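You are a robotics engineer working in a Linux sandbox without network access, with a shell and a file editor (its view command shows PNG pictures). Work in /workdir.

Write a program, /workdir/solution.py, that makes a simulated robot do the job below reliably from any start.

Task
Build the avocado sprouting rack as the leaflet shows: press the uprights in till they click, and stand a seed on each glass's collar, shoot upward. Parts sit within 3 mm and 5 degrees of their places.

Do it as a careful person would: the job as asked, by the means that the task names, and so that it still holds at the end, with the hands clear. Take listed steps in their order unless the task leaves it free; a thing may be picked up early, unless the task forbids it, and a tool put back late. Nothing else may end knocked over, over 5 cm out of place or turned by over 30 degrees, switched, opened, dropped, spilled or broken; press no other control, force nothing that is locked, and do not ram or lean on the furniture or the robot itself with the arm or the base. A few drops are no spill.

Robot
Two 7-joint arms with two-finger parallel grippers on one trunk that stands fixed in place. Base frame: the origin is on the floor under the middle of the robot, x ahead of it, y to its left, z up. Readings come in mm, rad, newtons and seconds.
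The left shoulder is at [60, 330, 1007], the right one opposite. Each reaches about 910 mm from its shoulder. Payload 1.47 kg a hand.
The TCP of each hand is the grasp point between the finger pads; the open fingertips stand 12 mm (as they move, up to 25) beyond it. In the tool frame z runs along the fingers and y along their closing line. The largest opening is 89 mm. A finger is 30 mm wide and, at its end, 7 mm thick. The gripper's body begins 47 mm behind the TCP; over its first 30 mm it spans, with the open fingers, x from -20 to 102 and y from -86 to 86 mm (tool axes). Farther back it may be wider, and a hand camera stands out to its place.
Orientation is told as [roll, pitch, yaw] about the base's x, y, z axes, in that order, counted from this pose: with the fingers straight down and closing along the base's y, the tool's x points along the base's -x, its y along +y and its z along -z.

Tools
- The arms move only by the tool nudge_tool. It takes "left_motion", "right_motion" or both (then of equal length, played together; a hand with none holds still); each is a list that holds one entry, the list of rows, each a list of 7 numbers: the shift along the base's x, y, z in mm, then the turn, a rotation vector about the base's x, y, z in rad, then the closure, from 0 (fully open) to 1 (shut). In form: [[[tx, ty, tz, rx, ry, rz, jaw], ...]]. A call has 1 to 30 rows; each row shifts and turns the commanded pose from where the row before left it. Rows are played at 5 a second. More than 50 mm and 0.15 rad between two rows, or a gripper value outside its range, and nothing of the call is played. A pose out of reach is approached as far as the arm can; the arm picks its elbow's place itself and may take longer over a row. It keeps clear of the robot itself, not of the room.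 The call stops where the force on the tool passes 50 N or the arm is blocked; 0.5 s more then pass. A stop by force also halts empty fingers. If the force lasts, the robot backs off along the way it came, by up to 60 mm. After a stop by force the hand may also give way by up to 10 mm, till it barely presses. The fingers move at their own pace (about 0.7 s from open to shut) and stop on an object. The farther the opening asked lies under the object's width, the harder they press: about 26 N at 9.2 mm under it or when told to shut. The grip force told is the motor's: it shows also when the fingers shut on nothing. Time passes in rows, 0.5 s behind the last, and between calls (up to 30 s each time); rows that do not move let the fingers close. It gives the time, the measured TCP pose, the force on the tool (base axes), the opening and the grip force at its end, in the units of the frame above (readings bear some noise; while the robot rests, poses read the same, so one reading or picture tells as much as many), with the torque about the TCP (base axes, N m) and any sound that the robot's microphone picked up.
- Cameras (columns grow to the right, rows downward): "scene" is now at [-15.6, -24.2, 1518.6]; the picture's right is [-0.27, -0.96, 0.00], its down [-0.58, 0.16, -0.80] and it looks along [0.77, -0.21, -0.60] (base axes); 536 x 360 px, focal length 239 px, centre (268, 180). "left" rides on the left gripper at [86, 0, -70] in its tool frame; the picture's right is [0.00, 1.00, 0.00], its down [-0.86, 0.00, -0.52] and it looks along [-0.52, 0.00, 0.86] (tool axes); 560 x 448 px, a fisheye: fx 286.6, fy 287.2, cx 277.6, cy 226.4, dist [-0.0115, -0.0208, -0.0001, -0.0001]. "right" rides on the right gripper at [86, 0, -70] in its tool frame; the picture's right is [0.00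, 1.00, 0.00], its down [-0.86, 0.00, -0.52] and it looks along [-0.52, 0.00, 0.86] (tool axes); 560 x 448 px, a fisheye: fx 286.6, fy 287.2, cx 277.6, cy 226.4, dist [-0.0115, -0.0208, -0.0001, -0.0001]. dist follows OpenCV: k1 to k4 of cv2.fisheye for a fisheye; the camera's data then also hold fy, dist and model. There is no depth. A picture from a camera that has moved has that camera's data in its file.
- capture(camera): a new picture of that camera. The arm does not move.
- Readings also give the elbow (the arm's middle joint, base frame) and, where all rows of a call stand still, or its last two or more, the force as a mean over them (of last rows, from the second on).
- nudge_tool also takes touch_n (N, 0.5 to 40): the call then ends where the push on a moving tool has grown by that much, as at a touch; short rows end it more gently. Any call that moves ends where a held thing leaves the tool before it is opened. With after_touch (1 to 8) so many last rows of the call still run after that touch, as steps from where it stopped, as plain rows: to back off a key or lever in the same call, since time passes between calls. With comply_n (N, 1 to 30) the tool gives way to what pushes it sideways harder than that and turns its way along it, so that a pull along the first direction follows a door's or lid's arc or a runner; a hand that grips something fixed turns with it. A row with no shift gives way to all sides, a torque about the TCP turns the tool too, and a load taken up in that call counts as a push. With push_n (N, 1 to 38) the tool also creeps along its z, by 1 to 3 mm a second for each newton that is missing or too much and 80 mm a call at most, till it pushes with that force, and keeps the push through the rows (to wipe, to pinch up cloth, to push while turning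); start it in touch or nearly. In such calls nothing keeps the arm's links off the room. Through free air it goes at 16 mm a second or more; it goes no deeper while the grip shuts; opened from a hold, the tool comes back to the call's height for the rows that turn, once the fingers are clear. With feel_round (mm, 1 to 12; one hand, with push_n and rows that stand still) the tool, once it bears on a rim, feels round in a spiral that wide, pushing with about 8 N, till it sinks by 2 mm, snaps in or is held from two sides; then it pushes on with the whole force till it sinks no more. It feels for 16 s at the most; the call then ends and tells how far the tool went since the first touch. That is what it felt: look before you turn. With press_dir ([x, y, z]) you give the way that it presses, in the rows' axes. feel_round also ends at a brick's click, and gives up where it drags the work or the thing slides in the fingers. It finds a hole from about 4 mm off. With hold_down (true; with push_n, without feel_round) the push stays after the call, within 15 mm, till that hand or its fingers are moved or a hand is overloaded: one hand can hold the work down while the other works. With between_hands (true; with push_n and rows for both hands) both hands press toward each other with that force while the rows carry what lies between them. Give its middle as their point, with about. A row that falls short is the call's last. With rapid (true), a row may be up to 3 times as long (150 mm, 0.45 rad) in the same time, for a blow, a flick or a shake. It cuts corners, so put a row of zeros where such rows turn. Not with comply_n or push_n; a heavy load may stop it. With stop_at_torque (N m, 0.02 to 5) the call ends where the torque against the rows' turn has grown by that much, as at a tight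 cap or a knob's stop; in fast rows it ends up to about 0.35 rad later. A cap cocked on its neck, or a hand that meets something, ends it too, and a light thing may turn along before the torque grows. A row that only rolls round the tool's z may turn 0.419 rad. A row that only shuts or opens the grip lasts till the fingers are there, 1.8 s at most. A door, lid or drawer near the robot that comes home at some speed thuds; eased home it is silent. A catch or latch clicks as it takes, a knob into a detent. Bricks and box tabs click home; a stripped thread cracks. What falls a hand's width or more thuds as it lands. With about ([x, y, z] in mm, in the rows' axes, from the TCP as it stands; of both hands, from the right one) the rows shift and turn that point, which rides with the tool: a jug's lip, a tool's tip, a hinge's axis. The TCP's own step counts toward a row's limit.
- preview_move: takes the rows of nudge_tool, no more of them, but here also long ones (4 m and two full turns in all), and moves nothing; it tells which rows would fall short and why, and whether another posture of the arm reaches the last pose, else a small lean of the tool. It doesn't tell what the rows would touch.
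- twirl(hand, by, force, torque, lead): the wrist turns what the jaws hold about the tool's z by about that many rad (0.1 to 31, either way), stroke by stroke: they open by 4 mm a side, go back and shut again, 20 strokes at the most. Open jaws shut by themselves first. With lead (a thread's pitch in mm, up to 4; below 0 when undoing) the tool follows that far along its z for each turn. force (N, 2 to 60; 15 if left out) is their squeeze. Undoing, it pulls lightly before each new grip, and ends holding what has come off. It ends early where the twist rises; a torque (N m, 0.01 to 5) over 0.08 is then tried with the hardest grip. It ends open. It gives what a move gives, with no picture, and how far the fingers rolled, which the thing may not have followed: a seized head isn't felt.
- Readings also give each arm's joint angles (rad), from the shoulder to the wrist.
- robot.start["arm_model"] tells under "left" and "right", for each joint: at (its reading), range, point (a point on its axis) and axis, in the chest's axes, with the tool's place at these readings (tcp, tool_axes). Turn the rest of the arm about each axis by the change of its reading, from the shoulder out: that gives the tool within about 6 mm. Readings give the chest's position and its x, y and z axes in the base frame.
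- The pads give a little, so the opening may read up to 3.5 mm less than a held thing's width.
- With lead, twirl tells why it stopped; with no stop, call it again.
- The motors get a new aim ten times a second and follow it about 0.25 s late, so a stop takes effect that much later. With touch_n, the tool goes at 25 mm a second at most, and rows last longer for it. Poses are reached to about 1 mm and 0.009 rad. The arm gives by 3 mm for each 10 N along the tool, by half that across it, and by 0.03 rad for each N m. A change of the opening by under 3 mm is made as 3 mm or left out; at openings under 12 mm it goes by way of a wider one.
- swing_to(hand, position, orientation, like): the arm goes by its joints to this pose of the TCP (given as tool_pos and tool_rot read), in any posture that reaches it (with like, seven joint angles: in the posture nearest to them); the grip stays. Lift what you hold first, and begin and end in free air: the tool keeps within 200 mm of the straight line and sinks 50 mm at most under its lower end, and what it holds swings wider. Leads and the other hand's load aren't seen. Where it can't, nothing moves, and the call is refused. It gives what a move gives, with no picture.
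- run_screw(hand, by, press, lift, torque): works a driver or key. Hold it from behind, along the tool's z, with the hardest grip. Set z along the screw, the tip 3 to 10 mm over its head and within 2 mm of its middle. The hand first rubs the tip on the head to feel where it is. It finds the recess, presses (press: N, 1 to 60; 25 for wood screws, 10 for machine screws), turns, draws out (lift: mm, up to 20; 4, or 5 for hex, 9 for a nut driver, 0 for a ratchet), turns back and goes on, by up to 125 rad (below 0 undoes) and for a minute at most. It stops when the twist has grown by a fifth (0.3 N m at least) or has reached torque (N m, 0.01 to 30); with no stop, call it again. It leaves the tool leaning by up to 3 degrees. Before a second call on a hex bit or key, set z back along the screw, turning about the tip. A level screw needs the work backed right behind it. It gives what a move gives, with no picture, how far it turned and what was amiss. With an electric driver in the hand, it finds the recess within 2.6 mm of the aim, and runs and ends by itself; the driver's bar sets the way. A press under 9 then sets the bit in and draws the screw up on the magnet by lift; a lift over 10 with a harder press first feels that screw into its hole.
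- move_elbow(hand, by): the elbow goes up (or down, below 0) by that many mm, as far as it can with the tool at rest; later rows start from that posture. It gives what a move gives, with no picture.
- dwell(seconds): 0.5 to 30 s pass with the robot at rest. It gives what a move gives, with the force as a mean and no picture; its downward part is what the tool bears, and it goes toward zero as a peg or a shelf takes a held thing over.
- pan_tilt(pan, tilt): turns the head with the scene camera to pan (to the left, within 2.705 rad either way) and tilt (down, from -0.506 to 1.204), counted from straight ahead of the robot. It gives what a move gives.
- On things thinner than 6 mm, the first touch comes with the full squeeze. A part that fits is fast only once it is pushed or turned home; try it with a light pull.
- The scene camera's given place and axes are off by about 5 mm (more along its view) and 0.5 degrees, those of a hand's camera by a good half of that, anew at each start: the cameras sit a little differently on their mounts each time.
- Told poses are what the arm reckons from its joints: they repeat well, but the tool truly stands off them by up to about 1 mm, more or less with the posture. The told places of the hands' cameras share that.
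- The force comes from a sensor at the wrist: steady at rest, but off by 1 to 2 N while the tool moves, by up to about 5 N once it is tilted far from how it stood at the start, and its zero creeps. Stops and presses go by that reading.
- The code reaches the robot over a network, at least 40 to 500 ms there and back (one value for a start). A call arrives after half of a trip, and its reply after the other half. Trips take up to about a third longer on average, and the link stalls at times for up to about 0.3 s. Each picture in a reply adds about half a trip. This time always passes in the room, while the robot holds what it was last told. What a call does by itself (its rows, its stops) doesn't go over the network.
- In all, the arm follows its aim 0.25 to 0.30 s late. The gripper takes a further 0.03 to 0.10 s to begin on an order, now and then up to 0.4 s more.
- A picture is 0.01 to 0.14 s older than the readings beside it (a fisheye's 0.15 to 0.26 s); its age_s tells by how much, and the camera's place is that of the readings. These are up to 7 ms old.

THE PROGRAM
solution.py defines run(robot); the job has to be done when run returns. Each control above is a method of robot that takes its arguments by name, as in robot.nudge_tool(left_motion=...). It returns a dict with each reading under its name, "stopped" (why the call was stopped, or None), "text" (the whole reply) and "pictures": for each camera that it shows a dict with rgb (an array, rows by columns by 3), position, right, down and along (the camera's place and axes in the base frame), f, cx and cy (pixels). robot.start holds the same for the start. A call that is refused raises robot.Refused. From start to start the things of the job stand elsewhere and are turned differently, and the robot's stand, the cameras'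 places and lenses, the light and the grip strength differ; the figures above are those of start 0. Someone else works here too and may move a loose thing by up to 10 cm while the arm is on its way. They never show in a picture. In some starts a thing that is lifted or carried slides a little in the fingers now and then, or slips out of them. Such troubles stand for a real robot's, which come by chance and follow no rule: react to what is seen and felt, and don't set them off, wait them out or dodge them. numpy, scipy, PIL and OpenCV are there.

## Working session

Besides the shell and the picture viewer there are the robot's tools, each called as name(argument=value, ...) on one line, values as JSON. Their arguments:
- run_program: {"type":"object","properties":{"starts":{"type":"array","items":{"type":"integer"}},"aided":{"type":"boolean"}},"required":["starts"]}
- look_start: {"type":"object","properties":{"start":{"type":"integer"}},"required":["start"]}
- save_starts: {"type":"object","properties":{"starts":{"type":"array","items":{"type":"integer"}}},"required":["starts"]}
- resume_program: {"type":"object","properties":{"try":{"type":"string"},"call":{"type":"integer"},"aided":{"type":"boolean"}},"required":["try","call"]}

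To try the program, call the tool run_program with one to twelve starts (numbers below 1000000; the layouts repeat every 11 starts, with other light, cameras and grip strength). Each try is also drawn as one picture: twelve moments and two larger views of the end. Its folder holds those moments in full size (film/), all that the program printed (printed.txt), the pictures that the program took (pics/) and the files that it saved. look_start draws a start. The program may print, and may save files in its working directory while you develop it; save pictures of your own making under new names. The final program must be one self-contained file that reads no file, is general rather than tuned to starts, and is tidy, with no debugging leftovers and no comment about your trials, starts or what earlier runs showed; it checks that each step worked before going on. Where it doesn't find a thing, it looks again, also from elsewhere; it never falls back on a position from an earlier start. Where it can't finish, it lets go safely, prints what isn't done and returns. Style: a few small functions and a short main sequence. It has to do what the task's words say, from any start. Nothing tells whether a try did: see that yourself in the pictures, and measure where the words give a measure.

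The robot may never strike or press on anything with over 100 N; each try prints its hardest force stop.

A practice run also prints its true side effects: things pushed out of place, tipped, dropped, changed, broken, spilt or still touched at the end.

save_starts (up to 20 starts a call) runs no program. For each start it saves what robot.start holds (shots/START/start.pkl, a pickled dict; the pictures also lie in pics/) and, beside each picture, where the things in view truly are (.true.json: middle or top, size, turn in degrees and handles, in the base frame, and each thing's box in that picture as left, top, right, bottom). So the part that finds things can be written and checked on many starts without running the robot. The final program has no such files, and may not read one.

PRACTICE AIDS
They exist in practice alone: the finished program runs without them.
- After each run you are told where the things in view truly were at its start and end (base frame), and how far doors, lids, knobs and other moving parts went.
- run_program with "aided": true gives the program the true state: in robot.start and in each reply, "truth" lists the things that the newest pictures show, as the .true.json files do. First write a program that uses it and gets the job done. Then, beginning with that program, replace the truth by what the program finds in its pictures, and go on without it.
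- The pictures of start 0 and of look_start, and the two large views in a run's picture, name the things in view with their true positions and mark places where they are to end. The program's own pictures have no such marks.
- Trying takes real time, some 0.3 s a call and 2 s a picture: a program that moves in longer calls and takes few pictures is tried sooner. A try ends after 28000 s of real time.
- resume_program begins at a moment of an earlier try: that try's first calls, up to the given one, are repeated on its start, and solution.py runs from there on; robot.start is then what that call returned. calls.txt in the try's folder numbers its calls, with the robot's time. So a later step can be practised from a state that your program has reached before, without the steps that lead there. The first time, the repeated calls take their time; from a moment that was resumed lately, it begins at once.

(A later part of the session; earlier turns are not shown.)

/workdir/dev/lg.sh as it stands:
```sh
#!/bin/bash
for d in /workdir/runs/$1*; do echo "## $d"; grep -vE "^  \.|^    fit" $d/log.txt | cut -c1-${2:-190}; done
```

```bash
cd /workdir; dev/lg.sh 019_start2 170
```

```text
## /workdir/runs/019_start2
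BEARINGS left [ 89.9   1.5 -77.1] [695.2  -6.4 753.2] [ 0.   0.  90.1] err [ 0.2  0.6 -0.8] tilt 0.0/0 true [695.0, -7.0, 764.0] yaw -90.0
BEARINGS right [ 89.4   0.7 -77.7] [696.1  -7.7 752.6] [ 0.   0.  89.6] err [ 1.1 -0.7 -1.4] tilt 0.0/0 true [695.0, -7.0, 764.0] yaw -90.0
SURVEY upright [array([593.7, 305.3, 758.6]), array([593.5, 241.6, 758.6])]
SURVEY rail [array([585.6,  -6.6, 752.6])]
SURVEY glass [array([770.9, 313.6, 752.6]), array([690.6, 313.7, 752.6]), array([771.1, 233.8, 752.6]), array([691.2, 233.2, 752.6])]
SURVEY collar [array([ 585.3, -240.9,  752.6]), array([ 585.1, -325.9,  752.6]), array([ 667.2, -241.3,  752.6]), array([ 666.6, -326.3,  752.6])]
SURVEY seed [array([ 740.5, -311.7,  752.6]), array([ 808.7, -312.1,  752.6]), array([ 809.1, -242.1,  752.6]), array([ 740.8, -241.9,  752.6])]
=== upright seat [-150.    0.    8.] call 16
PLAN left lean 42 take [593.7 305.3 758.6] -1 put 0
PICK upright err [-0.7 -0.5 -0.9] tilt 0.0/0 true [594.0, 306.0, 800.0] yaw -90.0
MEASURE upright 1.00 err [-0.6 -0.5  1.9] tilt 0.5/0  | slid [-0.6  0.1  3.8] [ 0.  -0.3 -0. ] | rack 0.89 err [-0.6  0.9 -1.4] 
LOWER True 4.1 [-1.7  1.5  0.8] err [-0.6 -0.9  1.2] tilt 0.1/1 true [695.0, -156.0, 804.0] yaw -90.0
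SEATED upright 0.00 [0. 0. 0.] [ 0.  0. -0.] err [-0.7  0.9 -1.9] tilt 0.0/0 true [695.0, -157.0, 803.0] yaw -90.0
=== upright seat [150.   0.   8.] call 40
PLAN left lean 14 take [593.5 241.6 758.6] 1 put 0
PICK upright err [-1.6 -0.5 -0.9] tilt 0.0/0 true [594.0, 242.0, 800.0] yaw -90.0
MEASURE upright 0.79 err [-0.4 -0.1  1. ] tilt 1.7/2  | slid [ 0.6  0.3 -2. ] [ 0.1 -1.6  0.1] | rack 0.97 err [ 0.6  0.1 -1.4] 
LOWER True 13.0 [-0.6  0.2 -0.9] err [0.4 0.5 1.1] tilt 0.1/1 true [695.0, 143.0, 813.0] yaw -90.0
MEASURE upright 0.84 err [-0.1  0.   1.8] tilt 0.3/1  | slid [ 0.2 -0.   0.3] [-0.  -0.2  0.1] | rack 0.96 err [ 1.   0.4 -1.4] 
LOWER True 20.5 [-1.1  0.9  0.7] err [-0.   0.1  7.6] tilt 0.4/3 true [696.0, 143.0, 814.0] yaw -91.0
MEASURE upright 0.79 err [-0.5  0.1  1.1] tilt 2.9/3  | slid [-0.7 -0.1 -6.3] [ 0.  -2.9 -0.1] | rack 0.96 err [ 0.6  0.1 -1.4] 
LOWER True 4.1 [-0.3  0.6  0.2] err [-0.4 -0.5  1.2] tilt 0.3/0 true [696.0, 144.0, 804.0] yaw -90.0
SEATED upright 0.66 [-1.1  0.1 -0.7] [ 0.1 -0.4  0.2] err [-0.6  0.1 -1.9] tilt 0.0/0 true [696.0, 143.0, 803.0] yaw -90.0
=== rail seat [ 0.  0. 70.] call 77
PLAN right lean 20 take [585.6  -6.6 752.6] 90 put 90
PICK rail err [-1.  -0.6 -1.4] tilt 0.0/0 true [585.0, -6.0, 760.0] yaw -90.0
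MEASURE rail 0.63 err [-1.   0.5 -0.5] tilt 0.1/0  | slid [0.3 0.2 0.8] [-0.  -0.2 -0. ] | rack 0.91 err [-0.7  1.4 -1.4] 
LOWER True 1.2 [ 0.5 -0.7  0.4] err [-0.9 -0.1 -0.1] tilt 0.2/0 true [695.0, -6.0, 830.0] yaw -90.0
SEATED rail 0.66 [-0.6  0.3  1.1] [-0.2 -0.2  0.2] err [-0.7  0.4 -1.4] tilt 0.0/0 true [695.0, -6.0, 830.0] yaw -90.0
=== glass seat [-105.    0.    7.] call 92
PLAN left lean 38 take [770.9 313.6 752.6] 0 put -30
PICK glass err [-0.4 -0.8 -1.4] tilt 0.0/0 true [771.0, 313.0, 806.0] yaw -90.0
MEASURE glass 0.95 err [-0.6  0.6 -0.4] tilt 1.7/2  | slid [-1.4  0.7 -5. ] [ 0.  -1.5 -0. ] | rack 0.90 err [-1.2  0.6 -1.4] 
LOWER True 1.3 [-0.5  1.2 -0.5] err [-0.6  0.5 -0.1] tilt 0.2/0 true [694.0, -112.0, 813.0] yaw -127.0
SEATED glass 1.00 [-0.2 -0.9  1.4] [0.3 0.1 0. ] err [-0.   1.6 -1.4] tilt 0.0/0 true [694.0, -112.0, 813.0] yaw -127.0
=== glass seat [-35.   0.   7.] call 108
PLAN left lean 38 take [690.6 313.7 752.6] 0 put -30
PICK glass err [-0.7 -1.2 -1.4] tilt 0.0/0 true [691.0, 314.0, 806.0] yaw -90.0
MEASURE glass 0.89 err [-0.8  0.5 -1.1] tilt 0.5/1  | slid [0.2 0.8 0.3] [-0.3  0.1  0. ] | rack 0.87 err [-0.7  0.3 -1.4] 
LOWER True 0.8 [-0.1  0.4 -1. ] err [-0.9 -0.2 -1.6] tilt 0.1/0 true [695.0, -40.0, 814.0] yaw -120.0
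SEATED glass 1.00 [-0.4  0.1  0.4] [-0.1 -0.  -0. ] err [-0.6 -0.7 -1.4] tilt 0.0/0 true [695.0, -40.0, 813.0] yaw -120.0
=== glass seat [35.  0.  7.] call 122
PLAN left lean 38 take [691.2 233.2 752.6] -10 put -30
PICK glass err [-1.   0.4 -1.4] tilt 0.0/0 true [691.0, 233.0, 806.0] yaw -90.0
MEASURE glass 0.91 err [-1.1 -0.5 -1.3] tilt 0.4/0  | slid [ 0.3 -0.1  0.2] [ 0.  0. -0.] | rack 0.83 err [-0.5  0.2 -1.4] 
LOWER True 0.7 [-0.5  1.1 -1.3] err [-0.2 -0.3 -1.6] tilt 0.3/0 true [695.0, 29.0, 814.0] yaw -110.0
SEATED glass 1.00 [-0.   0.1 -0.1] [-0.1  0.  -0. ] err [-0.5  0.2 -1.4] tilt 0.0/0 true [695.0, 29.0, 813.0] yaw -110.0
=== glass seat [105.   0.   7.] call 136
PLAN left lean 38 take [771.1 233.8 752.6] -10 put -50
PICK glass err [-0.7 -0.  -1.4] tilt 0.0/0 true [771.0, 233.0, 806.0] yaw -90.0
MEASURE glass 0.87 err [-0.9  0.6 -0.7] tilt 0.3/0  | slid [0.  0.  0.2] [-0.1  0.2  0. ] | rack 0.87 err [-0.2  0.2 -1.4] 
LOWER True 1.1 [ 0.1  0.5 -1.5] err [-0.9 -0.5 -1.2] tilt 0.4/0 true [696.0, 99.0, 814.0] yaw -130.0
SEATED glass 1.00 [0.1 0.3 0.6] [-0.1  0.1  0. ] err [-1.2  0.2 -1.4] tilt 0.0/0 true [696.0, 99.0, 813.0] yaw -130.0
=== collar seat [105.   0. 103.] call 150
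PLAN right lean 22 take [ 666.6 -326.3  752.6] 0 put 30
PICK collar err [-0.4  0.5 -1.9] tilt 0.0/1 true [666.0, -327.0, 764.0] yaw -91.0
MEASURE collar 0.63 err [-1.7 -0.3 -2. ] tilt 0.5/1  | slid [-0.4 -0.5 -0.6] [-0. -0.  0.] | rack 0.97 err [-0.9 -0.8 -1.4] 
LOWER True -0.1 [ 0.2 -0.4  1.3] err [-1.3 -0.1 -2. ] tilt 0.2/1 true [696.0, 99.0, 867.0] yaw -61.0
SEATED collar 0.74 [0.9 0.3 1.6] [-0.3  0.6 -0. ] err [-0.9 -0.8 -1.9] tilt 0.0/0 true [696.0, 99.0, 867.0] yaw -61.0
=== collar seat [ 35.   0. 103.] call 164
PLAN right lean 22 take [ 585.1 -325.9  752.6] 0 put 50
PICK collar err [-0.5  1.  -1.9] tilt 0.0/1 true [584.0, -327.0, 764.0] yaw -90.0
MEASURE collar 0.37 err [1.5 3.3 5.1] tilt 5.0/1  | slid [ 2.3 -0.2  7.9] [-0.  -4.8 -0. ] | rack 1.00 err [-0.2 -0.4 -1.4] 
LOWER True 13.5 [ 0.3 -0.5  0.8] err [2.  3.9 3.7] tilt 0.3/4 true [693.0, 24.0, 875.0] yaw -45.0
MEASURE collar 0.38 err [ 5.1  8.1 13. ] tilt 13.5/4  | slid [3.8 0.2 9.1] [ -0.  -13.6  -0. ] | rack 1.00 err [-0.5 -0.8 -1.4] 
LOWER True 21.3 [0.  0.2 1.1] err [ 7.4 10.6 10.5] tilt 0.5/17 true [688.0, 18.0, 876.0] yaw -45.0
MEASURE collar 0.36 err [ 7.6 10.7 11. ] tilt 1.5/17  | slid [0.4 0.2 0.1] [ 0.  -1.3  0. ] | rack 0.97 err [-0.2 -1.3 -1.4] 
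LOWER True 21.3 [ 0.4 -0.1  0.7] err [ 7.7 10.7 10.5] tilt 0.4/18 true [687.0, 18.0, 876.0] yaw -45.0
MEASURE collar 0.36 err [ 9.1 12.1 13.1] tilt 0.9/18  | slid [1.7 0.1 2.4] [ 0. -1.  0.] | rack 0.94 err [-0.2 -1.4 -1.4] 
LOWER True 24.9 [ 0.4 -0.1  0.3] err [ 8.4 12.4 12.1] tilt 0.3/19 true [682.0, 14.0, 878.0] yaw -45.0
MEASURE collar 0.32 err [ 9.3 13.2 12.6] tilt 0.6/19  | slid [0.3 0.1 0.2] [ 0.  -0.5 -0. ] | rack 1.00 err [-0.7 -1.  -1.4] 
LOWER True 25.1 [ 0.1 -0.1  0.3] err [ 9.4 13.2 12.4] tilt 0.8/19 true [683.0, 12.0, 878.0] yaw -45.0
MEASURE collar 0.35 err [ 9.1 12.6 12.1] tilt 0.1/20  | slid [-0.3  0.1 -0.2] [ 0.   0.2 -0. ] | rack 0.92 err [-0.7 -1.2 -1.4] 
LOWER True 25.5 [ 0.2 -0.5  0.7] err [ 9.2 12.7 12.7] tilt 0.1/20 true [680.0, 13.0, 878.0] yaw -45.0
LOWER True 23.2 [ 0.2 -0.2  0.5] err [ 8.7 12.7 12.7] tilt 0.2/20 true [685.0, 14.0, 877.0] yaw -45.0
PRINT Looking again: the collar does not go into its place.
SURVEY collar [array([ 585.3, -240.8,  752.6]), array([ 667. , -241.6,  752.6]), array([589.6,  11.2, 752.6])]
=== collar seat [ 35.   0. 103.] call 212
PLAN right lean 22 take [ 585.3 -240.8  752.6] 10 put 50
PICK collar err [-1.4 -0.2 -1.9] tilt 0.0/0 true [585.0, -241.0, 764.0] yaw -90.0
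MEASURE collar 0.66 err [-1.4 -0.2 -1.2] tilt 0.2/0  | slid [-0.2  0.6  0.4] [ 0.   0.4 -0. ] | rack 1.00 err [-0.3 -0.8 -1.4] 
LOWER True 3.9 [ 0.2 -0.4  1.3] err [0.  0.6 1. ] tilt 0.5/4 true [695.0, 29.0, 868.0] yaw -50.0
SEATED collar 0.96 [1.  0.8 1.3] [-0.1  0.8 -0. ] err [-0.3 -0.8 -1.9] tilt 0.0/0 true [695.0, 29.0, 867.0] yaw -50.0
=== collar seat [-35.   0. 103.] call 226
PLAN right lean 10 take [ 667.  -241.6  752.6] 40 put 50
PICK collar err [-0.3 -0.5 -1.9] tilt 0.0/0 true [666.0, -241.0, 764.0] yaw -90.0
MEASURE collar 0.69 err [-0.9  0.1 -0.8] tilt 0.2/0  | slid [0.4 0.2 1.1] [ 0.   0.2 -0. ] | rack 0.97 err [-1.1 -0.8 -1.4] 
LOWER True 1.6 [ 0.4 -0.4  0.7] err [-0.6 -0.  -0.3] tilt 0.2/0 true [695.0, -41.0, 867.0] yaw -80.0
SEATED collar 0.88 [ 0.3 -0.7  1.1] [-0.4 -0.1 -0. ] err [-1.1  0.2 -1.9] tilt 0.0/0 true [695.0, -41.0, 867.0] yaw -80.0
=== collar seat [-105.    0.  103.] call 239
PLAN right lean 10 take [589.6  11.2 752.6] 40 put 50
PRINT Looking again: the collar is not where it was seen.
SURVEY collar [array([589.3,  11.2, 752.6])]
=== collar seat [-105.    0.  103.] call 251
PLAN right lean 10 take [589.3  11.2 752.6] 40 put 50
PRINT Looking again: the collar is not where it was seen.
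SURVEY collar [array([589.4,  11.4, 752.6])]
=== collar seat [-105.    0.  103.] call 264
PLAN right lean 10 take [589.4  11.4 752.6] 40 put 50
PRINT Looking again: the collar is not where it was seen.
SURVEY collar [array([589.2,  11.5, 752.6])]
=== collar seat [-105.    0.  103.] call 277
PLAN right lean 10 take [589.2  11.5 752.6] 40 put 50
PRINT Looking again: the collar is not where it was seen.
SURVEY collar [array([589.1,  11.6, 752.6])]
=== collar seat [-105.    0.  103.] call 290
PLAN right lean 10 take [589.1  11.6 752.6] 40 put 50
PRINT Looking again: the collar is not where it was seen.
SURVEY collar [array([589.5,  11.3, 752.6])]
PRINT Not done: 1 x collar, 4 x seed (a collar could not be found or put in place).
```

```bash
cd /workdir; cat dev/main.py
```

```text
"""Builds the avocado sprouting rack: two uprights, the rail, then four glasses, collars and seeds.

Every part is found and measured by fitting its outline to the pictures. Poses are 4 x 4 matrices
in mm; a part's frame has its origin at its foot, z up and y along the line that the fingers close on.
"""
from collections import namedtuple
from dataclasses import dataclass

import cv2
import numpy as np
from scipy.spatial.distance import cdist
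from scipy.spatial.transform import Rotation


class Trouble(Exception):
    """A step did not go as planned."""


# ---------------------------------------------------------------- geometry

def frame(position=(0, 0, 0), turn=(0, 0, 0)):
    pose = np.eye(4)
    pose[:3, :3] = Rotation.from_rotvec(turn, degrees=True).as_matrix()
    pose[:3, 3] = position
    return pose


def level(position=(0, 0, 0), yaw=0.0):
    return frame(position, (0, 0, yaw))


def up(height):
    return frame((0, 0, height))


def hand(lean):
    """A hand that points down, leaning forward by `lean` degrees, with its camera in front."""
    return frame(turn=(0, -lean, 0)) @ frame(turn=(180, 0, 0))


def carry(pose, points):
    return np.asarray(points, float) @ pose[:3, :3].T + pose[:3, 3]


def yaw_of(pose):
    return np.degrees(np.arctan2(pose[1, 0], pose[0, 0]))


def levelled(pose):
    return level(pose[:3, 3], yaw_of(pose))


def apart(a, b):
    """Horizontal distance of two poses."""
    return np.linalg.norm(a[:2, 3] - b[:2, 3])


def unit(v):
    return v / np.linalg.norm(v, axis=-1, keepdims=True)


def grid(xs, ys, zs):
    return np.array([(x, y, z) for x in xs for y in ys for z in zs], float)


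def ring(radius, z, x=0.0):
    angle = np.linspace(0, 2 * np.pi, 40, endpoint=False)
    return np.c_[x + radius * np.cos(angle), radius * np.sin(angle), np.full(40, z)]


inv = np.linalg.inv


# ---------------------------------------------------------------- the parts

# A convex shape, and the mix of red, green and blue that rises from its inside to its outside (ANY: any change).
Outline = namedtuple('Outline', 'points rise solid', defaults=[False])
ANY, RED, CYAN, GREY = np.array([(0, 0, 0), (1, 0, 0), (0, 1, 1), (1 / 3, 1 / 3, 1 / 3)])
UNGREEN, UNBROWN, UNLEAFY, UNWALNUT = np.array([(2.5, -2.5, 0), (-0.85, 0, 1), (0.5, -1.5, 1), (-0.2, 0.5, 0.4)])
HOLES, SLOTS = (-105, -35, 35, 105), (-150, 150)


@dataclass(eq=False)
class Part:
    name: str
    outlines: list          # what shows of it on the table
    bulk: np.ndarray        # points on its upper side, for keeping clear of it
    seats: tuple            # where it belongs, in the frame of the rack's base
    on: 'Part' = None       # the part that it is lined up with
    in_hand: list = None    # what shows of it in the fingers, if that differs
    in_rack: list = None    # what shows of it in its seat, if that differs
    entry: float = 0        # how far it sinks from meeting the rack to its seat
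    short: float = 4        # how far above its seat a touch still counts as home
    width: float = 0        # between the finger pads
    hold: float = 0         # height at which the pads hold it
    low: float = 0          # height of the lowest corner of the fingers
    lean: int = 10          # least lean of the hand
    stage: float = 70       # how far in front of its seat it is measured in the fingers
    rest: float = 0         # height of its foot over the table as it is laid out
    round: bool = True

    def __post_init__(self):
        self.in_hand, self.in_rack = self.in_hand or self.outlines, self.in_rack or self.outlines
        self.top, self.radius = self.bulk[:, 2].max(), np.hypot(*self.bulk[:, :2].T).max()

    def body(self, pose):
        return carry(pose, np.r_[self.bulk, self.bulk * (1, 1, 0)] * 1.05)


def board(width, top, hole, slot_x, slot_y):
    """Outlines and bulk of a board with four round holes and two slots."""
    outlines = [Outline(grid((-172, 172), (-width / 2, width / 2), [top]), -RED)]
    outlines += [Outline(ring(hole / 2, top, x), RED) for x in HOLES]
    outlines += [Outline(grid((x - slot_x / 2, x + slot_x / 2), (-slot_y / 2, slot_y / 2), [top]), RED) for x in SLOTS]
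    return outlines, grid(np.linspace(-172, 172, 44), np.linspace(-width / 2, width / 2, 9), [top])


def turned(*profile):
    """Points of a round body with the given (radius, height) profile."""
    return np.vstack([ring(radius, z) for radius, z in profile])


def seats(places, height, yaw=0):
    return tuple(level((x, 0, height), yaw) for x in places)


GLASS_RIM = Outline(ring(21, 104), UNGREEN)
EGG = Outline(turned((8, 1), (14, 7), (16.8, 13), (17.7, 19), (16.8, 26), (14, 34), (9, 41)), UNBROWN)

BASE = Part('base', *board(96, 20, 44, 12.5, 36.5), seats([0], 0), round=False)
UPRIGHT = Part('upright',
               [Outline(grid((-x, x), (-6, 6), zs), UNWALNUT, True) for x, zs in ((18, (0, 12)), (28, (12, 62)), (13, (62, 81)))],
               np.r_[grid((-28, -20, 20, 28), (-6, 6), [62]), grid((-13, -4, 4, 13), (-6, 6), [81])],
               seats(SLOTS, 8, 90), BASE, entry=12, short=5, width=12, hold=52, low=24, stage=-12, rest=6, round=False)
RAIL = Part('rail', *board(58, 12, 45, 13.5, 28), seats([0], 70), BASE,
            entry=19, width=58, hold=6, low=1, lean=0, stage=95, round=False)
GLASS = Part('glass', [GLASS_RIM, Outline(turned((21, 0), (21, 104)), UNGREEN)], ring(21, 104), seats(HOLES, 7), RAIL,
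             in_hand=[GLASS_RIM, Outline(ring(16.3, 4), -CYAN)], in_rack=[GLASS_RIM],
             entry=75, short=6, width=42, hold=94, low=79, lean=38)
COLLAR = Part('collar', [Outline(ring(24.5, 19), -GREY), Outline(ring(6, 6), GREY)], ring(24.5, 19), seats(HOLES, 103), GLASS,
              in_hand=[Outline(ring(r, z), ANY) for r, z in ((24.5, 19), (21, 19), (12.3, 6), (6, 6))],
              entry=8, short=5, width=49, hold=16.5, low=2)
SEED = Part('seed', [EGG], turned((18, 25), (10, 42), (6, 62))[::2], seats(HOLES, 109), COLLAR,
            in_hand=[EGG, Outline(turned((1.5, 43), (2, 56), (0.5, 62)), UNLEAFY)],
            entry=13, short=13, width=36, hold=19, low=5)
STEPS = (UPRIGHT, RAIL, GLASS, COLLAR, SEED)


def moved(outlines, pose):
    return [outline._replace(points=carry(pose, outline.points)) for outline in outlines]


# ---------------------------------------------------------------- seeing

def project(pic, points):
    rays = np.asarray(points, float) - pic['position']
    x, y, z = rays @ pic['right'], rays @ pic['down'], rays @ pic['along']
    spread = 1 / z
    if 'dist' in pic:
        radius = np.hypot(x, y) + 1e-9
        angle = np.arctan2(radius, z)
        spread = angle * np.polyval([*pic['dist'][::-1], 1], angle ** 2) / radius
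    return np.stack([pic['cx'] + pic['f'] * x * spread, pic['cy'] + pic.get('fy', pic['f']) * y * spread], -1)


def colours(pic, points):
    pixels = project(pic, points).astype(np.float32)
    return cv2.remap(pic['rgb'], pixels[..., 0], pixels[..., 1], cv2.INTER_LINEAR)


def shifted(pic, motion):
    """The same picture with its camera moved."""
    axes = {name: motion[:3, :3] @ pic[name] for name in ('right', 'down', 'along')}
    return {**pic, **axes, 'position': carry(motion, pic['position'])}


def silhouette(points, eye):
    """Corners of a convex shape as seen from `eye`, and the outward direction of each side."""
    rays = points - eye
    axis = unit(unit(rays).mean(0))
    across = unit(np.cross(axis, (0.6, 0.8, 0.01)))
    flat = rays @ np.c_[across, np.cross(axis, across)] / (rays @ axis)[:, None]
    corners = points[cv2.convexHull(flat.astype(np.float32), returnPoints=False)[:, 0]]
    outward = unit(np.cross(corners - eye, np.roll(corners, -1, 0) - eye))
    return corners, outward * -np.sign(outward @ axis)[:, None]


def hidden(points, bodies, eye, margin):
    result = np.zeros(len(points), bool)
    for body in bodies:
        result |= ((points - eye) @ silhouette(body, eye)[1].T < margin).all(1)
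    return result


def edge_points(outlines, pose, eye):
    """Points along the outlines, with their outward directions and colour mixes."""
    rows = []
    for outline in outlines:
        corners, outward = silhouette(carry(pose, outline.points), eye)
        sides = np.roll(corners, -1, 0) - corners
        lengths = np.linalg.norm(sides, axis=1)
        ends = np.cumsum(lengths)
        run = np.arange(1, ends[-1], 2.0)
        side = np.searchsorted(ends, run)
        points = corners[side] + sides[side] * (1 - (ends[side] - run) / lengths[side])[:, None]
        others = [carry(pose, o.points) for o in outlines if o.solid and o is not outline]
        rows.append(np.c_[points, outward[side], np.tile(outline.rise, (len(run), 1))][~hidden(points, others, eye, 0.3)])
    return np.hsplit(np.vstack(rows), 3)


def in_view(pic, points):
    u, v = project(pic, points).T
    inside = (np.hypot(u - pic['cx'], v - pic['cy']) < 275) & (v > 8) & (v < 0.87 * len(pic['rgb']))
    return inside & ~hidden(points, pic['blockers'], pic['position'], 1.5)


def contrast(inner, outer, rise):
    change = np.where(rise.any(-1), ((outer - inner) * rise).sum(-1), np.linalg.norm(outer - inner, axis=-1) * 0.7)
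    return change / (inner.mean(-1) + outer.mean(-1) + 40)


def edge_offsets(pic, points, outward, rise, reach):
    """For each point: how many pixels outward the best edge lies, its contrast, and a pixel's size in mm."""
    pixel = np.linalg.norm(points - pic['position'], axis=1, keepdims=True) / pic['f']
    steps = np.arange(-reach - 1.5, reach + 1.6, 0.5)
    sideways = np.cross(outward, unit(points - pic['position'])) * pixel
    lines = points[:, None] + (outward * pixel)[:, None] * steps[:, None]
    rgb = sum(colours(pic, lines + k * sideways[:, None]) for k in (-1.5, 0, 1.5)) / 3
    strength, steps = contrast(rgb[:, :-4], rgb[:, 4:], rise[:, None]), steps[2:-2]
    best = 1 + (strength * (1 - 0.5 * (steps / (reach + 1)) ** 2))[:, 1:-1].argmax(1)
    before, peak, after = (strength[np.arange(len(points)), best + k] for k in (-1, 0, 1))
    between = np.clip(0.25 * (after - before) / np.maximum(2 * peak - before - after, 1e-6), -0.5, 0.5)
    return steps[best] + between, peak, pixel


def fit(pics, outlines, guess, slack, reaches=(10, 7, 5, 3, 2, 2)):
    """Draws `guess` onto the edges in the pictures; `slack` is its doubt along and about its own axes.

    Returns the pose and the share of the outline that lies on an edge.
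    """
    stiffness = np.asarray(slack, float) ** -2
    axes, change = guess[:3, :3], np.zeros(6)
    for reach in reaches:
        pose, rows = guess @ frame(change[:3], change[3:]), []
        for pic in pics:
            points, outward, rise = edge_points(outlines, pose, pic['position'])
            shown = in_view(pic, points)
            if shown.sum() >= 12:
                points, outward = points[shown], outward[shown]
                offsets, peaks, pixel = edge_offsets(pic, points, outward, rise[shown], reach)
                lever = np.radians(np.cross(points - pose[:3, 3], outward))
                rows.append(np.c_[outward @ axes / pixel, lever @ axes / pixel, offsets, peaks])
        if not rows:
            return guess, 0.0
        rows = np.vstack(rows)
        effect, offsets, clear, step = rows[:, :6], rows[:, 6], np.clip(rows[:, 7] / 0.07, 0, 1), np.zeros(6)
        for scale in (reach, reach / 2, reach / 4):
            misses = offsets - effect @ step
            weighted = effect.T * clear ** 2 / (1 + (misses / scale) ** 2) ** 2
            step = np.linalg.solve(weighted @ effect + np.diag(stiffness), weighted @ offsets - stiffness * change)
        change += step
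    return guess @ frame(change[:3], change[3:]), np.mean(clear * (np.abs(misses) < 1))


def best_in_cell(pic, part, pose):
    """Score and pose of the best match among the shifts of `pose` by up to 30 mm."""
    step = 6 if part.radius > 100 else 4
    shifts = grid(*[np.arange(step / 2 - 30, 30, step)] * 2, [0])
    points, outward, rise = edge_points(part.outlines, pose, pic['position'])
    some = np.linspace(0, len(points) - 1, 70).astype(int)
    inner, outer = (colours(pic, shifts[:, None] + (points + k * step * outward)[some]) for k in (-0.7, 0.7))
    scores = np.clip(contrast(inner, outer, rise[some]), -0.05, 0.15).mean(1)
    return scores.max(), frame(shifts[scores.argmax()]) @ pose


def candidates(pic, part, centre, span, yaws):
    """Standing poses of the part within `span` of the point `centre`, the most likely first."""
    cells = np.arange(30 - span, span, 60)
    scored = [best_in_cell(pic, part, level(cell, yaw)) for cell in centre + grid(cells, cells, [0]) for yaw in yaws]
    return distinct([s for s in scored if s[0] > 0.03], 12)


def distinct(scored, spacing):
    """The poses of (score, pose) pairs, best first, without those that lie close to a better one."""
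    kept = []
    for _, pose in sorted(scored, key=lambda s: -s[0]):
        if all(apart(pose, other) > spacing for other in kept):
            kept.append(pose)
    return kept


def search(pic, part, centre, span, yaws=(0,), height_doubt=0.03):
    """All poses near `centre` at which the part's outline is clearly seen, the clearest first."""
    found = []
    for guess in candidates(pic, part, centre, span, yaws)[:12]:
        pose, share = fit([pic], part.outlines, guess, (8, 8, height_doubt, 0.2, 0.2, 0.01 if part.round else 5))
        shown = in_view(pic, edge_points(part.outlines, pose, pic['position'])[0]).mean()
        found.append((share * min(1, shown / 0.6), levelled(pose)))
    return distinct([f for f in found if f[0] > 0.6], part.radius)


# ---------------------------------------------------------------- the arms

FULL_OPENING = 88.8
HOUSING = grid((-30, 40), (-62, 62), (-40, -120))


def tip(opening):
    """How far the fingertips stand beyond the TCP."""
    return np.sqrt(54.7 ** 2 - (opening / 2 - 9) ** 2) - 29.7


def fingers(opening):
    """The two fingers with their links, as convex bodies in the tool frame."""
    end, knuckle = tip(opening), (55 + 0.38 * opening, -33 - 0.27 * opening)
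    one = np.r_[grid((-15, 0, 15), (opening / 2, opening / 2 + 7), (end, end - 20, end - 45)),
                grid((-15, 0, 15), [opening / 2 + 13], (end - 9, end - 22)),
                grid((-15, 0, 15), [opening / 2 + 19], [end - 40]),
                grid((-15, 0, 15), knuckle[:1], knuckle[1:])]
    return [one, one * (1, -1, 1)]


def gripper(opening):
    """Points on the underside of the whole hand, in the tool frame."""
    return np.vstack([*fingers(opening), grid((-20, 8, 35), np.linspace(-55, 55, 9), [-47]),
                      grid([-55], (-30, 0, 30), [-85]), grid((75, 105), (-15, 15), [-55])])


def grip_on(part, lean):
    """Pose of the tool in the frame of the part that it holds."""
    ahead = (part.hold - part.low - 15 * np.sin(np.radians(lean))) / np.cos(np.radians(lean))
    return up(part.hold) @ hand(lean) @ up(ahead - tip(part.width))


class Arm:
    def __init__(self, robot, side):
< truncated lines 338-444 >
...or @ self.tool[:3, :3]
        return shifted(pic, frame(error))


def picture(robot, camera):
    pic = robot.capture(camera=camera)['pictures'][camera]
    vectors = {name: np.array(pic[name], float) for name in ('position', 'right', 'down', 'along')}
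    return {**pic, **vectors, 'rgb': np.asarray(pic['rgb'], np.float32), 'blockers': []}


# ---------------------------------------------------------------- the job

TABLE_HEIGHTS = (754, 739, 769, 724, 784)
# Where to look from, in the base's frame (x along it to the left, y toward the robot).
VIEWS = (((270, 30), (-280, 10)), ((150, 90), (-150, 90)), ((330, -20), (-330, -30)), ((260, 130), (-280, 130)))
# Small offsets from the seat for successive attempts at setting a part in.
NUDGES = ((0, 0), (0, 0), (0.9, 0), (-0.9, 0), (0, 0.9), (0, -0.9))


class Job:
    def __init__(self, robot):
        self.robot = robot
        self.arms = [Arm(robot, 'left'), Arm(robot, 'right')]
        self.base = None
        self.loose = {part: [] for part in STEPS}
        self.open = {part: list(part.seats) for part in STEPS}
        self.built = [(BASE, BASE.seats[0])]

    # -- keeping clear

    def obstacles(self, but=None):
        things = [(part, self.base @ seat) for part, seat in self.built]
        things += [(part, pose) for part in STEPS for pose in self.loose[part]]
        return np.vstack([carry(pose, part.bulk) for part, pose in things if pose is not but])

    def highest(self, start, end, radius):
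        """The highest point of anything within `radius` of the way between two poses."""
        points = self.obstacles()
        way = np.linspace(start[:2, 3], end[:2, 3], 25)
        return points[cdist(points[:, :2], way).min(1) < radius, 2].max(initial=self.base[2, 3])

    def travel(self, arm, tool, opening=None):
        """Goes up, across and down to a tool pose, with the hand and what it holds above everything on the way."""
        height = self.highest(arm.tool, tool, 110) + 45
        if arm.part:
            spare = 18 + 0.14 * arm.part.radius
            height = max(height, self.highest(arm.tool, tool, arm.part.radius + 30) + spare + arm.grip[2, 3])
        way = [up(max(0, height - pose[2, 3])) @ pose for pose in (arm.tool, tool)]
        if opening is not None and way[0][2, 3] > arm.tool[2, 3]:
            arm.move(way.pop(0))
        arm.move(*way, tool, opening=opening)

    def other(self, arm):
        return self.arms[arm is self.arms[0]]

    def make_room(self, arm):
        other = self.other(arm)
        if apart(other.tool, other.home) > 20:
            self.travel(other, other.home, opening=60)

    # -- finding things

    def find_base(self):
        for pan, tilt in ((0, 0.75), (0.25, 0.6), (-0.25, 0.6)):
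            self.robot.pan_tilt(pan=pan, tilt=tilt)
            pic = picture(self.robot, 'scene')
            for height in TABLE_HEIGHTS:
                found = search(pic, BASE, np.array([700, 0, height]), 240, np.arange(66, 115, 3), 2)
                if found:
                    self.base = found[0]
                    return
        raise Trouble("the rack's base was not found")

    def view(self, arm, x, y):
        """Takes a picture straight down from above the point (x, y) of the base's frame."""
        self.make_room(arm)
        self.travel(arm, self.base @ level((x, y, 250), -90) @ hand(31), opening=FULL_OPENING)
        return arm.look()

    def get_bearings(self, arm):
        """Calibrates the arm's camera and fixes the base's place with it."""
        pic = arm.calibrate(self.view(arm, 40 * arm.sign, 20))
        for lift in (0, 12, -12, 24, -24):
            found = search(pic, BASE, self.base[:3, 3] + (0, 0, lift), 60, yaw_of(self.base) + np.arange(-6, 7, 3), 8)
            if found:
                self.base = found[0]
                return
        raise Trouble("the rack's base was not found from close by")

    def lying_about(self, pic, part):
        """The loose parts of one kind that the picture shows."""
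        yaws = [0] if part.round else yaw_of(self.base @ part.seats[0]) + np.arange(-24, 25, 3 if part is RAIL else 8)
        centre = np.r_[pic['position'][:2], self.base[2, 3] + part.rest]
        on_rack = carry(self.base, BASE.bulk)[:, :2]
        return [pose for pose in search(pic, part, centre, 210, yaws) if cdist(on_rack, [pose[:2, 3]]).min() > 10]

    def survey(self, parts):
        """Looks from more and more places until as many loose parts are known as there are open seats."""
        for part in parts:
            self.loose[part] = []
        for pair in VIEWS:
            for arm, (x, y) in sorted(zip(self.arms, pair), key=lambda v: apart(v[0].tool, v[0].home) < 20):
                missing = [part for part in parts if len(self.loose[part]) < len(self.open[part])]
                if not missing:
                    return
                pic = self.view(arm, x, y)
                for part in missing:
                    new = [p for p in self.lying_about(pic, part) if all(apart(p, old) > part.radius for old in self.loose[part])]
                    self.loose[part] = (self.loose[part] + new)[:len(self.open[part])]

    def sight_rack(self, pic, part, seat, bodies):
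        """The base's pose as told by the part that `part` sits on, or None where that isn't seen."""
        index = min((i for i, (p, _) in enumerate(self.built) if p is part.on), key=lambda i: apart(self.built[i][1], seat))
        under = self.built[index][1]
        bodies = bodies + [p.body(self.base @ s) for p, s in self.built if p.on is part.on]
        slack = (3, 3, 0.1, 0.01, 0.01, 0.01) if part.on.round else (3, 3, 0.5, 0.1, 0.1, 0.7)
        pose, share = fit([{**pic, 'blockers': pic['blockers'] + bodies}], part.on.in_rack, self.base @ under, slack)
        return pose @ inv(under) if share > 0.55 else None

    # -- choosing a grip

    def headings(self, arm, part, pose, lean, lift, opening, obstacles, spare):
        """(cost, pose turned to that heading) for each heading of the hand that the arm can reach."""
        grip, points, options = grip_on(part, lean), gripper(opening), []
        for turn in range(0, 360, 10 if part.round else 180):
            facing = pose @ level(yaw=turn)
            askew = abs((yaw_of(facing) - arm.bearing(pose) + 180) % 360 - 180)
            if askew < 110 and arm.reaches(facing @ grip, spare) and arm.reaches(up(lift) @ facing @ grip, spare):
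                body = carry(facing @ grip, points)
                room = cdist(body[:, :2], obstacles[:, :2])[body[:, 2:] < obstacles[:, 2] + 1].min(initial=14)
                options.append((0.1 * askew + 0.5 * (14 - room) ** 2, facing))
        return options

    def plan(self, part, seat):
        """Chooses the loose part, the arm, and the hand's lean and headings for picking it up and for setting it in."""
        plans, goal, rise = [], self.base @ seat, part.entry + 30
        for index, pose in enumerate(self.loose[part]):
            obstacles = self.obstacles(but=pose)
            near = [obstacles[cdist(obstacles[:, :2], [p[:2, 3]])[:, 0] < 150] for p in (pose, goal)]
            for arm in self.arms:
                for lean in range(part.lean, 46, 2):
                    takes = self.headings(arm, part, pose, lean, goal[2, 3] - pose[2, 3] + rise, part.width + 18, near[0], 20)
                    puts = takes and self.headings(arm, part, goal, lean, rise, part.width + 10, near[1], 35)
                    if puts:
                        take, put = (min(options, key=lambda o: o[0]) for options in (takes, puts))
                        cost = lean + take[0] + put[0] + 0.02 * abs(pose[1, 3] - arm.shoulder[1])
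                        plans.append((cost, index, arm, lean, take[1], inv(self.base) @ put[1]))
        if not plans:
            raise Trouble(f'no {part.name} is within reach')
        return min(plans, key=lambda p: p[0])[1:]

    # -- handling a part

    def pick(self, arm, part, pose, grip):
        """Looks at the part from just above it and again with the fingers round it; takes it and returns where it stood."""
        slack = (4, 4, 0.03, 0.05, 0.05, 0.01 if part.round else 2)
        self.travel(arm, up(part.top - part.low + 10) @ pose @ grip, opening=part.width + 18)
        seen, share = fit([arm.look()], part.outlines, pose, slack)
        if share < 0.5 or apart(seen, pose) > 8:
            raise Trouble(f'the {part.name} is not where it was seen')
        pose = levelled(seen)
        arm.move(up(part.top - part.low + 4) @ pose @ grip)
        if arm.lower((pose @ grip)[2, 3], 5, 5) and arm.tool[2, 3] > (pose @ grip)[2, 3] + 3:
            raise Trouble(f'the fingers met something on their way down to the {part.name}')
        seen, share = fit([arm.look()], part.outlines, pose, slack)
        if share < 0.4 or apart(seen, pose) > 3:
            raise Trouble(f'the {part.name} is not between the fingers')
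        arm.take(part, levelled(seen))
        return levelled(seen)

    def measure(self, arm, seat, watcher):
        """Finds from new pictures where the rack is and how the held part lies in the fingers."""
        part, held = arm.part, arm.tool @ inv(arm.grip)
        pics = [arm.look()]
        base = self.sight_rack(pics[0], part, seat, [part.body(held)])
        if base is None:
            raise Trouble(f'the {part.on.name} is not where it was seen')
        if watcher:
            side = watcher.look()
            side['blockers'] += [*arm.finger_bodies(), carry(arm.tool, HOUSING)]
            other = self.sight_rack(side, part, seat, [part.body(held)])
            if other is not None:
                pics.append(shifted(side, base @ inv(other)))
        self.base, pivot = level((*base[:2, 3], self.base[2, 3]), yaw_of(base)), up(part.hold)
        guesses = [held @ pivot @ frame((0, 0, -drop), (0, tilt, 0)) for drop, tilt in ((0, 0), (6, 0), (6, 6), (6, -6))]
        fits = [fit(pics, moved(part.in_hand, inv(pivot)), guess, (4, 0.4, 5, 0.3, 5, 0.4)) for guess in guesses]
        seen, share = max(fits, key=lambda f: f[1] + 0.04 * (f is fits[0]))
        if share > 0.3:
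            arm.grip = pivot @ inv(seen) @ arm.tool

    def post_watcher(self, arm, seat):
        """Puts the other hand where its camera sees the held upright and its slot from the side."""
        watcher = self.other(arm)
        place = level((self.base @ seat)[:3, 3], yaw_of(self.base) - 90 - 68 * watcher.sign)
        self.travel(watcher, place @ frame((-165, 0, 105)) @ hand(45), opening=FULL_OPENING)
        return watcher

    def insert(self, arm, seat):
        """Carries the held part to its seat, lines it up and lowers it; tries again where it catches."""
        part, watcher = arm.part, None
        for attempt, (dx, dy) in enumerate(NUDGES):
            self.travel(arm, self.base @ frame((0, part.stage, part.entry + 30)) @ seat @ arm.grip)
            if part is UPRIGHT and not watcher:
                watcher = self.post_watcher(arm, seat)
            self.measure(arm, seat, watcher)
            home = self.base @ frame((dx, dy, 0)) @ seat @ arm.grip
            self.travel(arm, up(part.entry + 5) @ home)
            touched = arm.lower(home[2, 3] - 9, 2, 4 if part.round else 6)
            arm.check_held()
            if touched and arm.tool[2, 3] < home[2, 3] + part.short:
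                return True
            arm.move(up(part.entry + 20) @ home, pace=15)
        return False

    def put_back(self, arm, pose):
        """Sets the held part down where it stood."""
        self.travel(arm, up(25) @ pose @ arm.grip)
        arm.lower(arm.tool[2, 3] - 35, 2, 4)

    def press(self, arm, seat):
        """Presses on the upright with the shut fingertips till it clicks, steering against the arm's sideways give."""
        top = self.base @ seat @ up(UPRIGHT.top)
        tool = next(t for t in (top @ hand(lean) @ frame((15, 0, -tip(0))) for lean in range(8, 60, 2)) if arm.reaches(up(30) @ t))
        arm.move(up(25) @ tool)
        arm.set_fingers(0)
        arm.move(up(5) @ tool, pace=8)
        start, idle, clicks, sent = arm.tool[:3, 3], arm.force, self.clicks(), np.zeros(3)
        for depth in range(7, 45, 3):
            give, force = arm.tool[:3, 3] - start - sent, arm.force - idle
            if self.clicks() > clicks or force[2] > 30:
                break
            drift = (give[:2] - 0.3 * force[:2]) / max(give[2], 4) * (give[2] + 3)
            arm.shift(np.r_[-drift, -depth] - sent, 2)
            sent = np.r_[-drift, -depth]
        arm.shift(-sent + (0, 0, 25), 10)

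    def clicks(self):
        return sum(arm.clicks for arm in self.arms)

    def check_seated(self, arm, part, seat):
        """Looks whether the part sits in its place; returns where it is seen if it does not."""
        pic, goal = arm.look(), self.base @ seat
        seen, share = fit([pic], part.in_rack, goal, (3, 3, 3, 1.5, 1.5, 0.01 if part.round else 1))
        return seen, share, goal

    def fit_part(self, part, seat):
        """Fetches one loose part and sets it into its seat."""
        index, arm, lean, pose, goal = self.plan(part, seat)
        self.make_room(arm)
        clicks, done = self.clicks(), False
        try:
            pose = self.pick(arm, part, pose, grip_on(part, lean))
            del self.loose[part][index]
            done = self.insert(arm, goal)
        finally:
            if arm.holds() and not done:
                self.put_back(arm, pose)
            arm.let_go(part)
        if not done:
            raise Trouble(f'the {part.name} does not go into its place')
        for _ in range(3):
            if part is UPRIGHT and self.clicks() == clicks:
                self.press(arm, goal)
        self.check_seated(arm, part, goal)

    def build(self, part):
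        """Fills all seats of one kind of part, beginning with the one farthest from where the parts lie."""
        for _ in range(len(part.seats) + 5):
            if not self.loose[part]:
                break
            self.open[part].sort(key=lambda seat: apart(self.base @ seat, self.loose[part][0]))
            try:
                self.fit_part(part, self.open[part][-1])
                self.built.append((part, self.open[part].pop()))
            except Trouble as trouble:
                print(f'Looking again: {trouble}.')
                self.survey([part])
        if self.open[part]:
            raise Trouble(f'a {part.name} could not be found or put in place')


def run(robot):
    job = Job(robot)
    try:
        for arm in job.arms:
            arm.swing_home()
        job.find_base()
        for arm in job.arms:
            job.get_bearings(arm)
        job.survey(STEPS)
        for part in STEPS:
            job.build(part)
        print('The rack is built.')
    except (Trouble, robot.Refused) as trouble:
        left = ', '.join(f'{len(seats)} x {part.name}' for part, seats in job.open.items() if seats)
        print(f'Not done: {left} ({trouble}).')
    for arm in job.arms:
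        job.make_room(arm)
```

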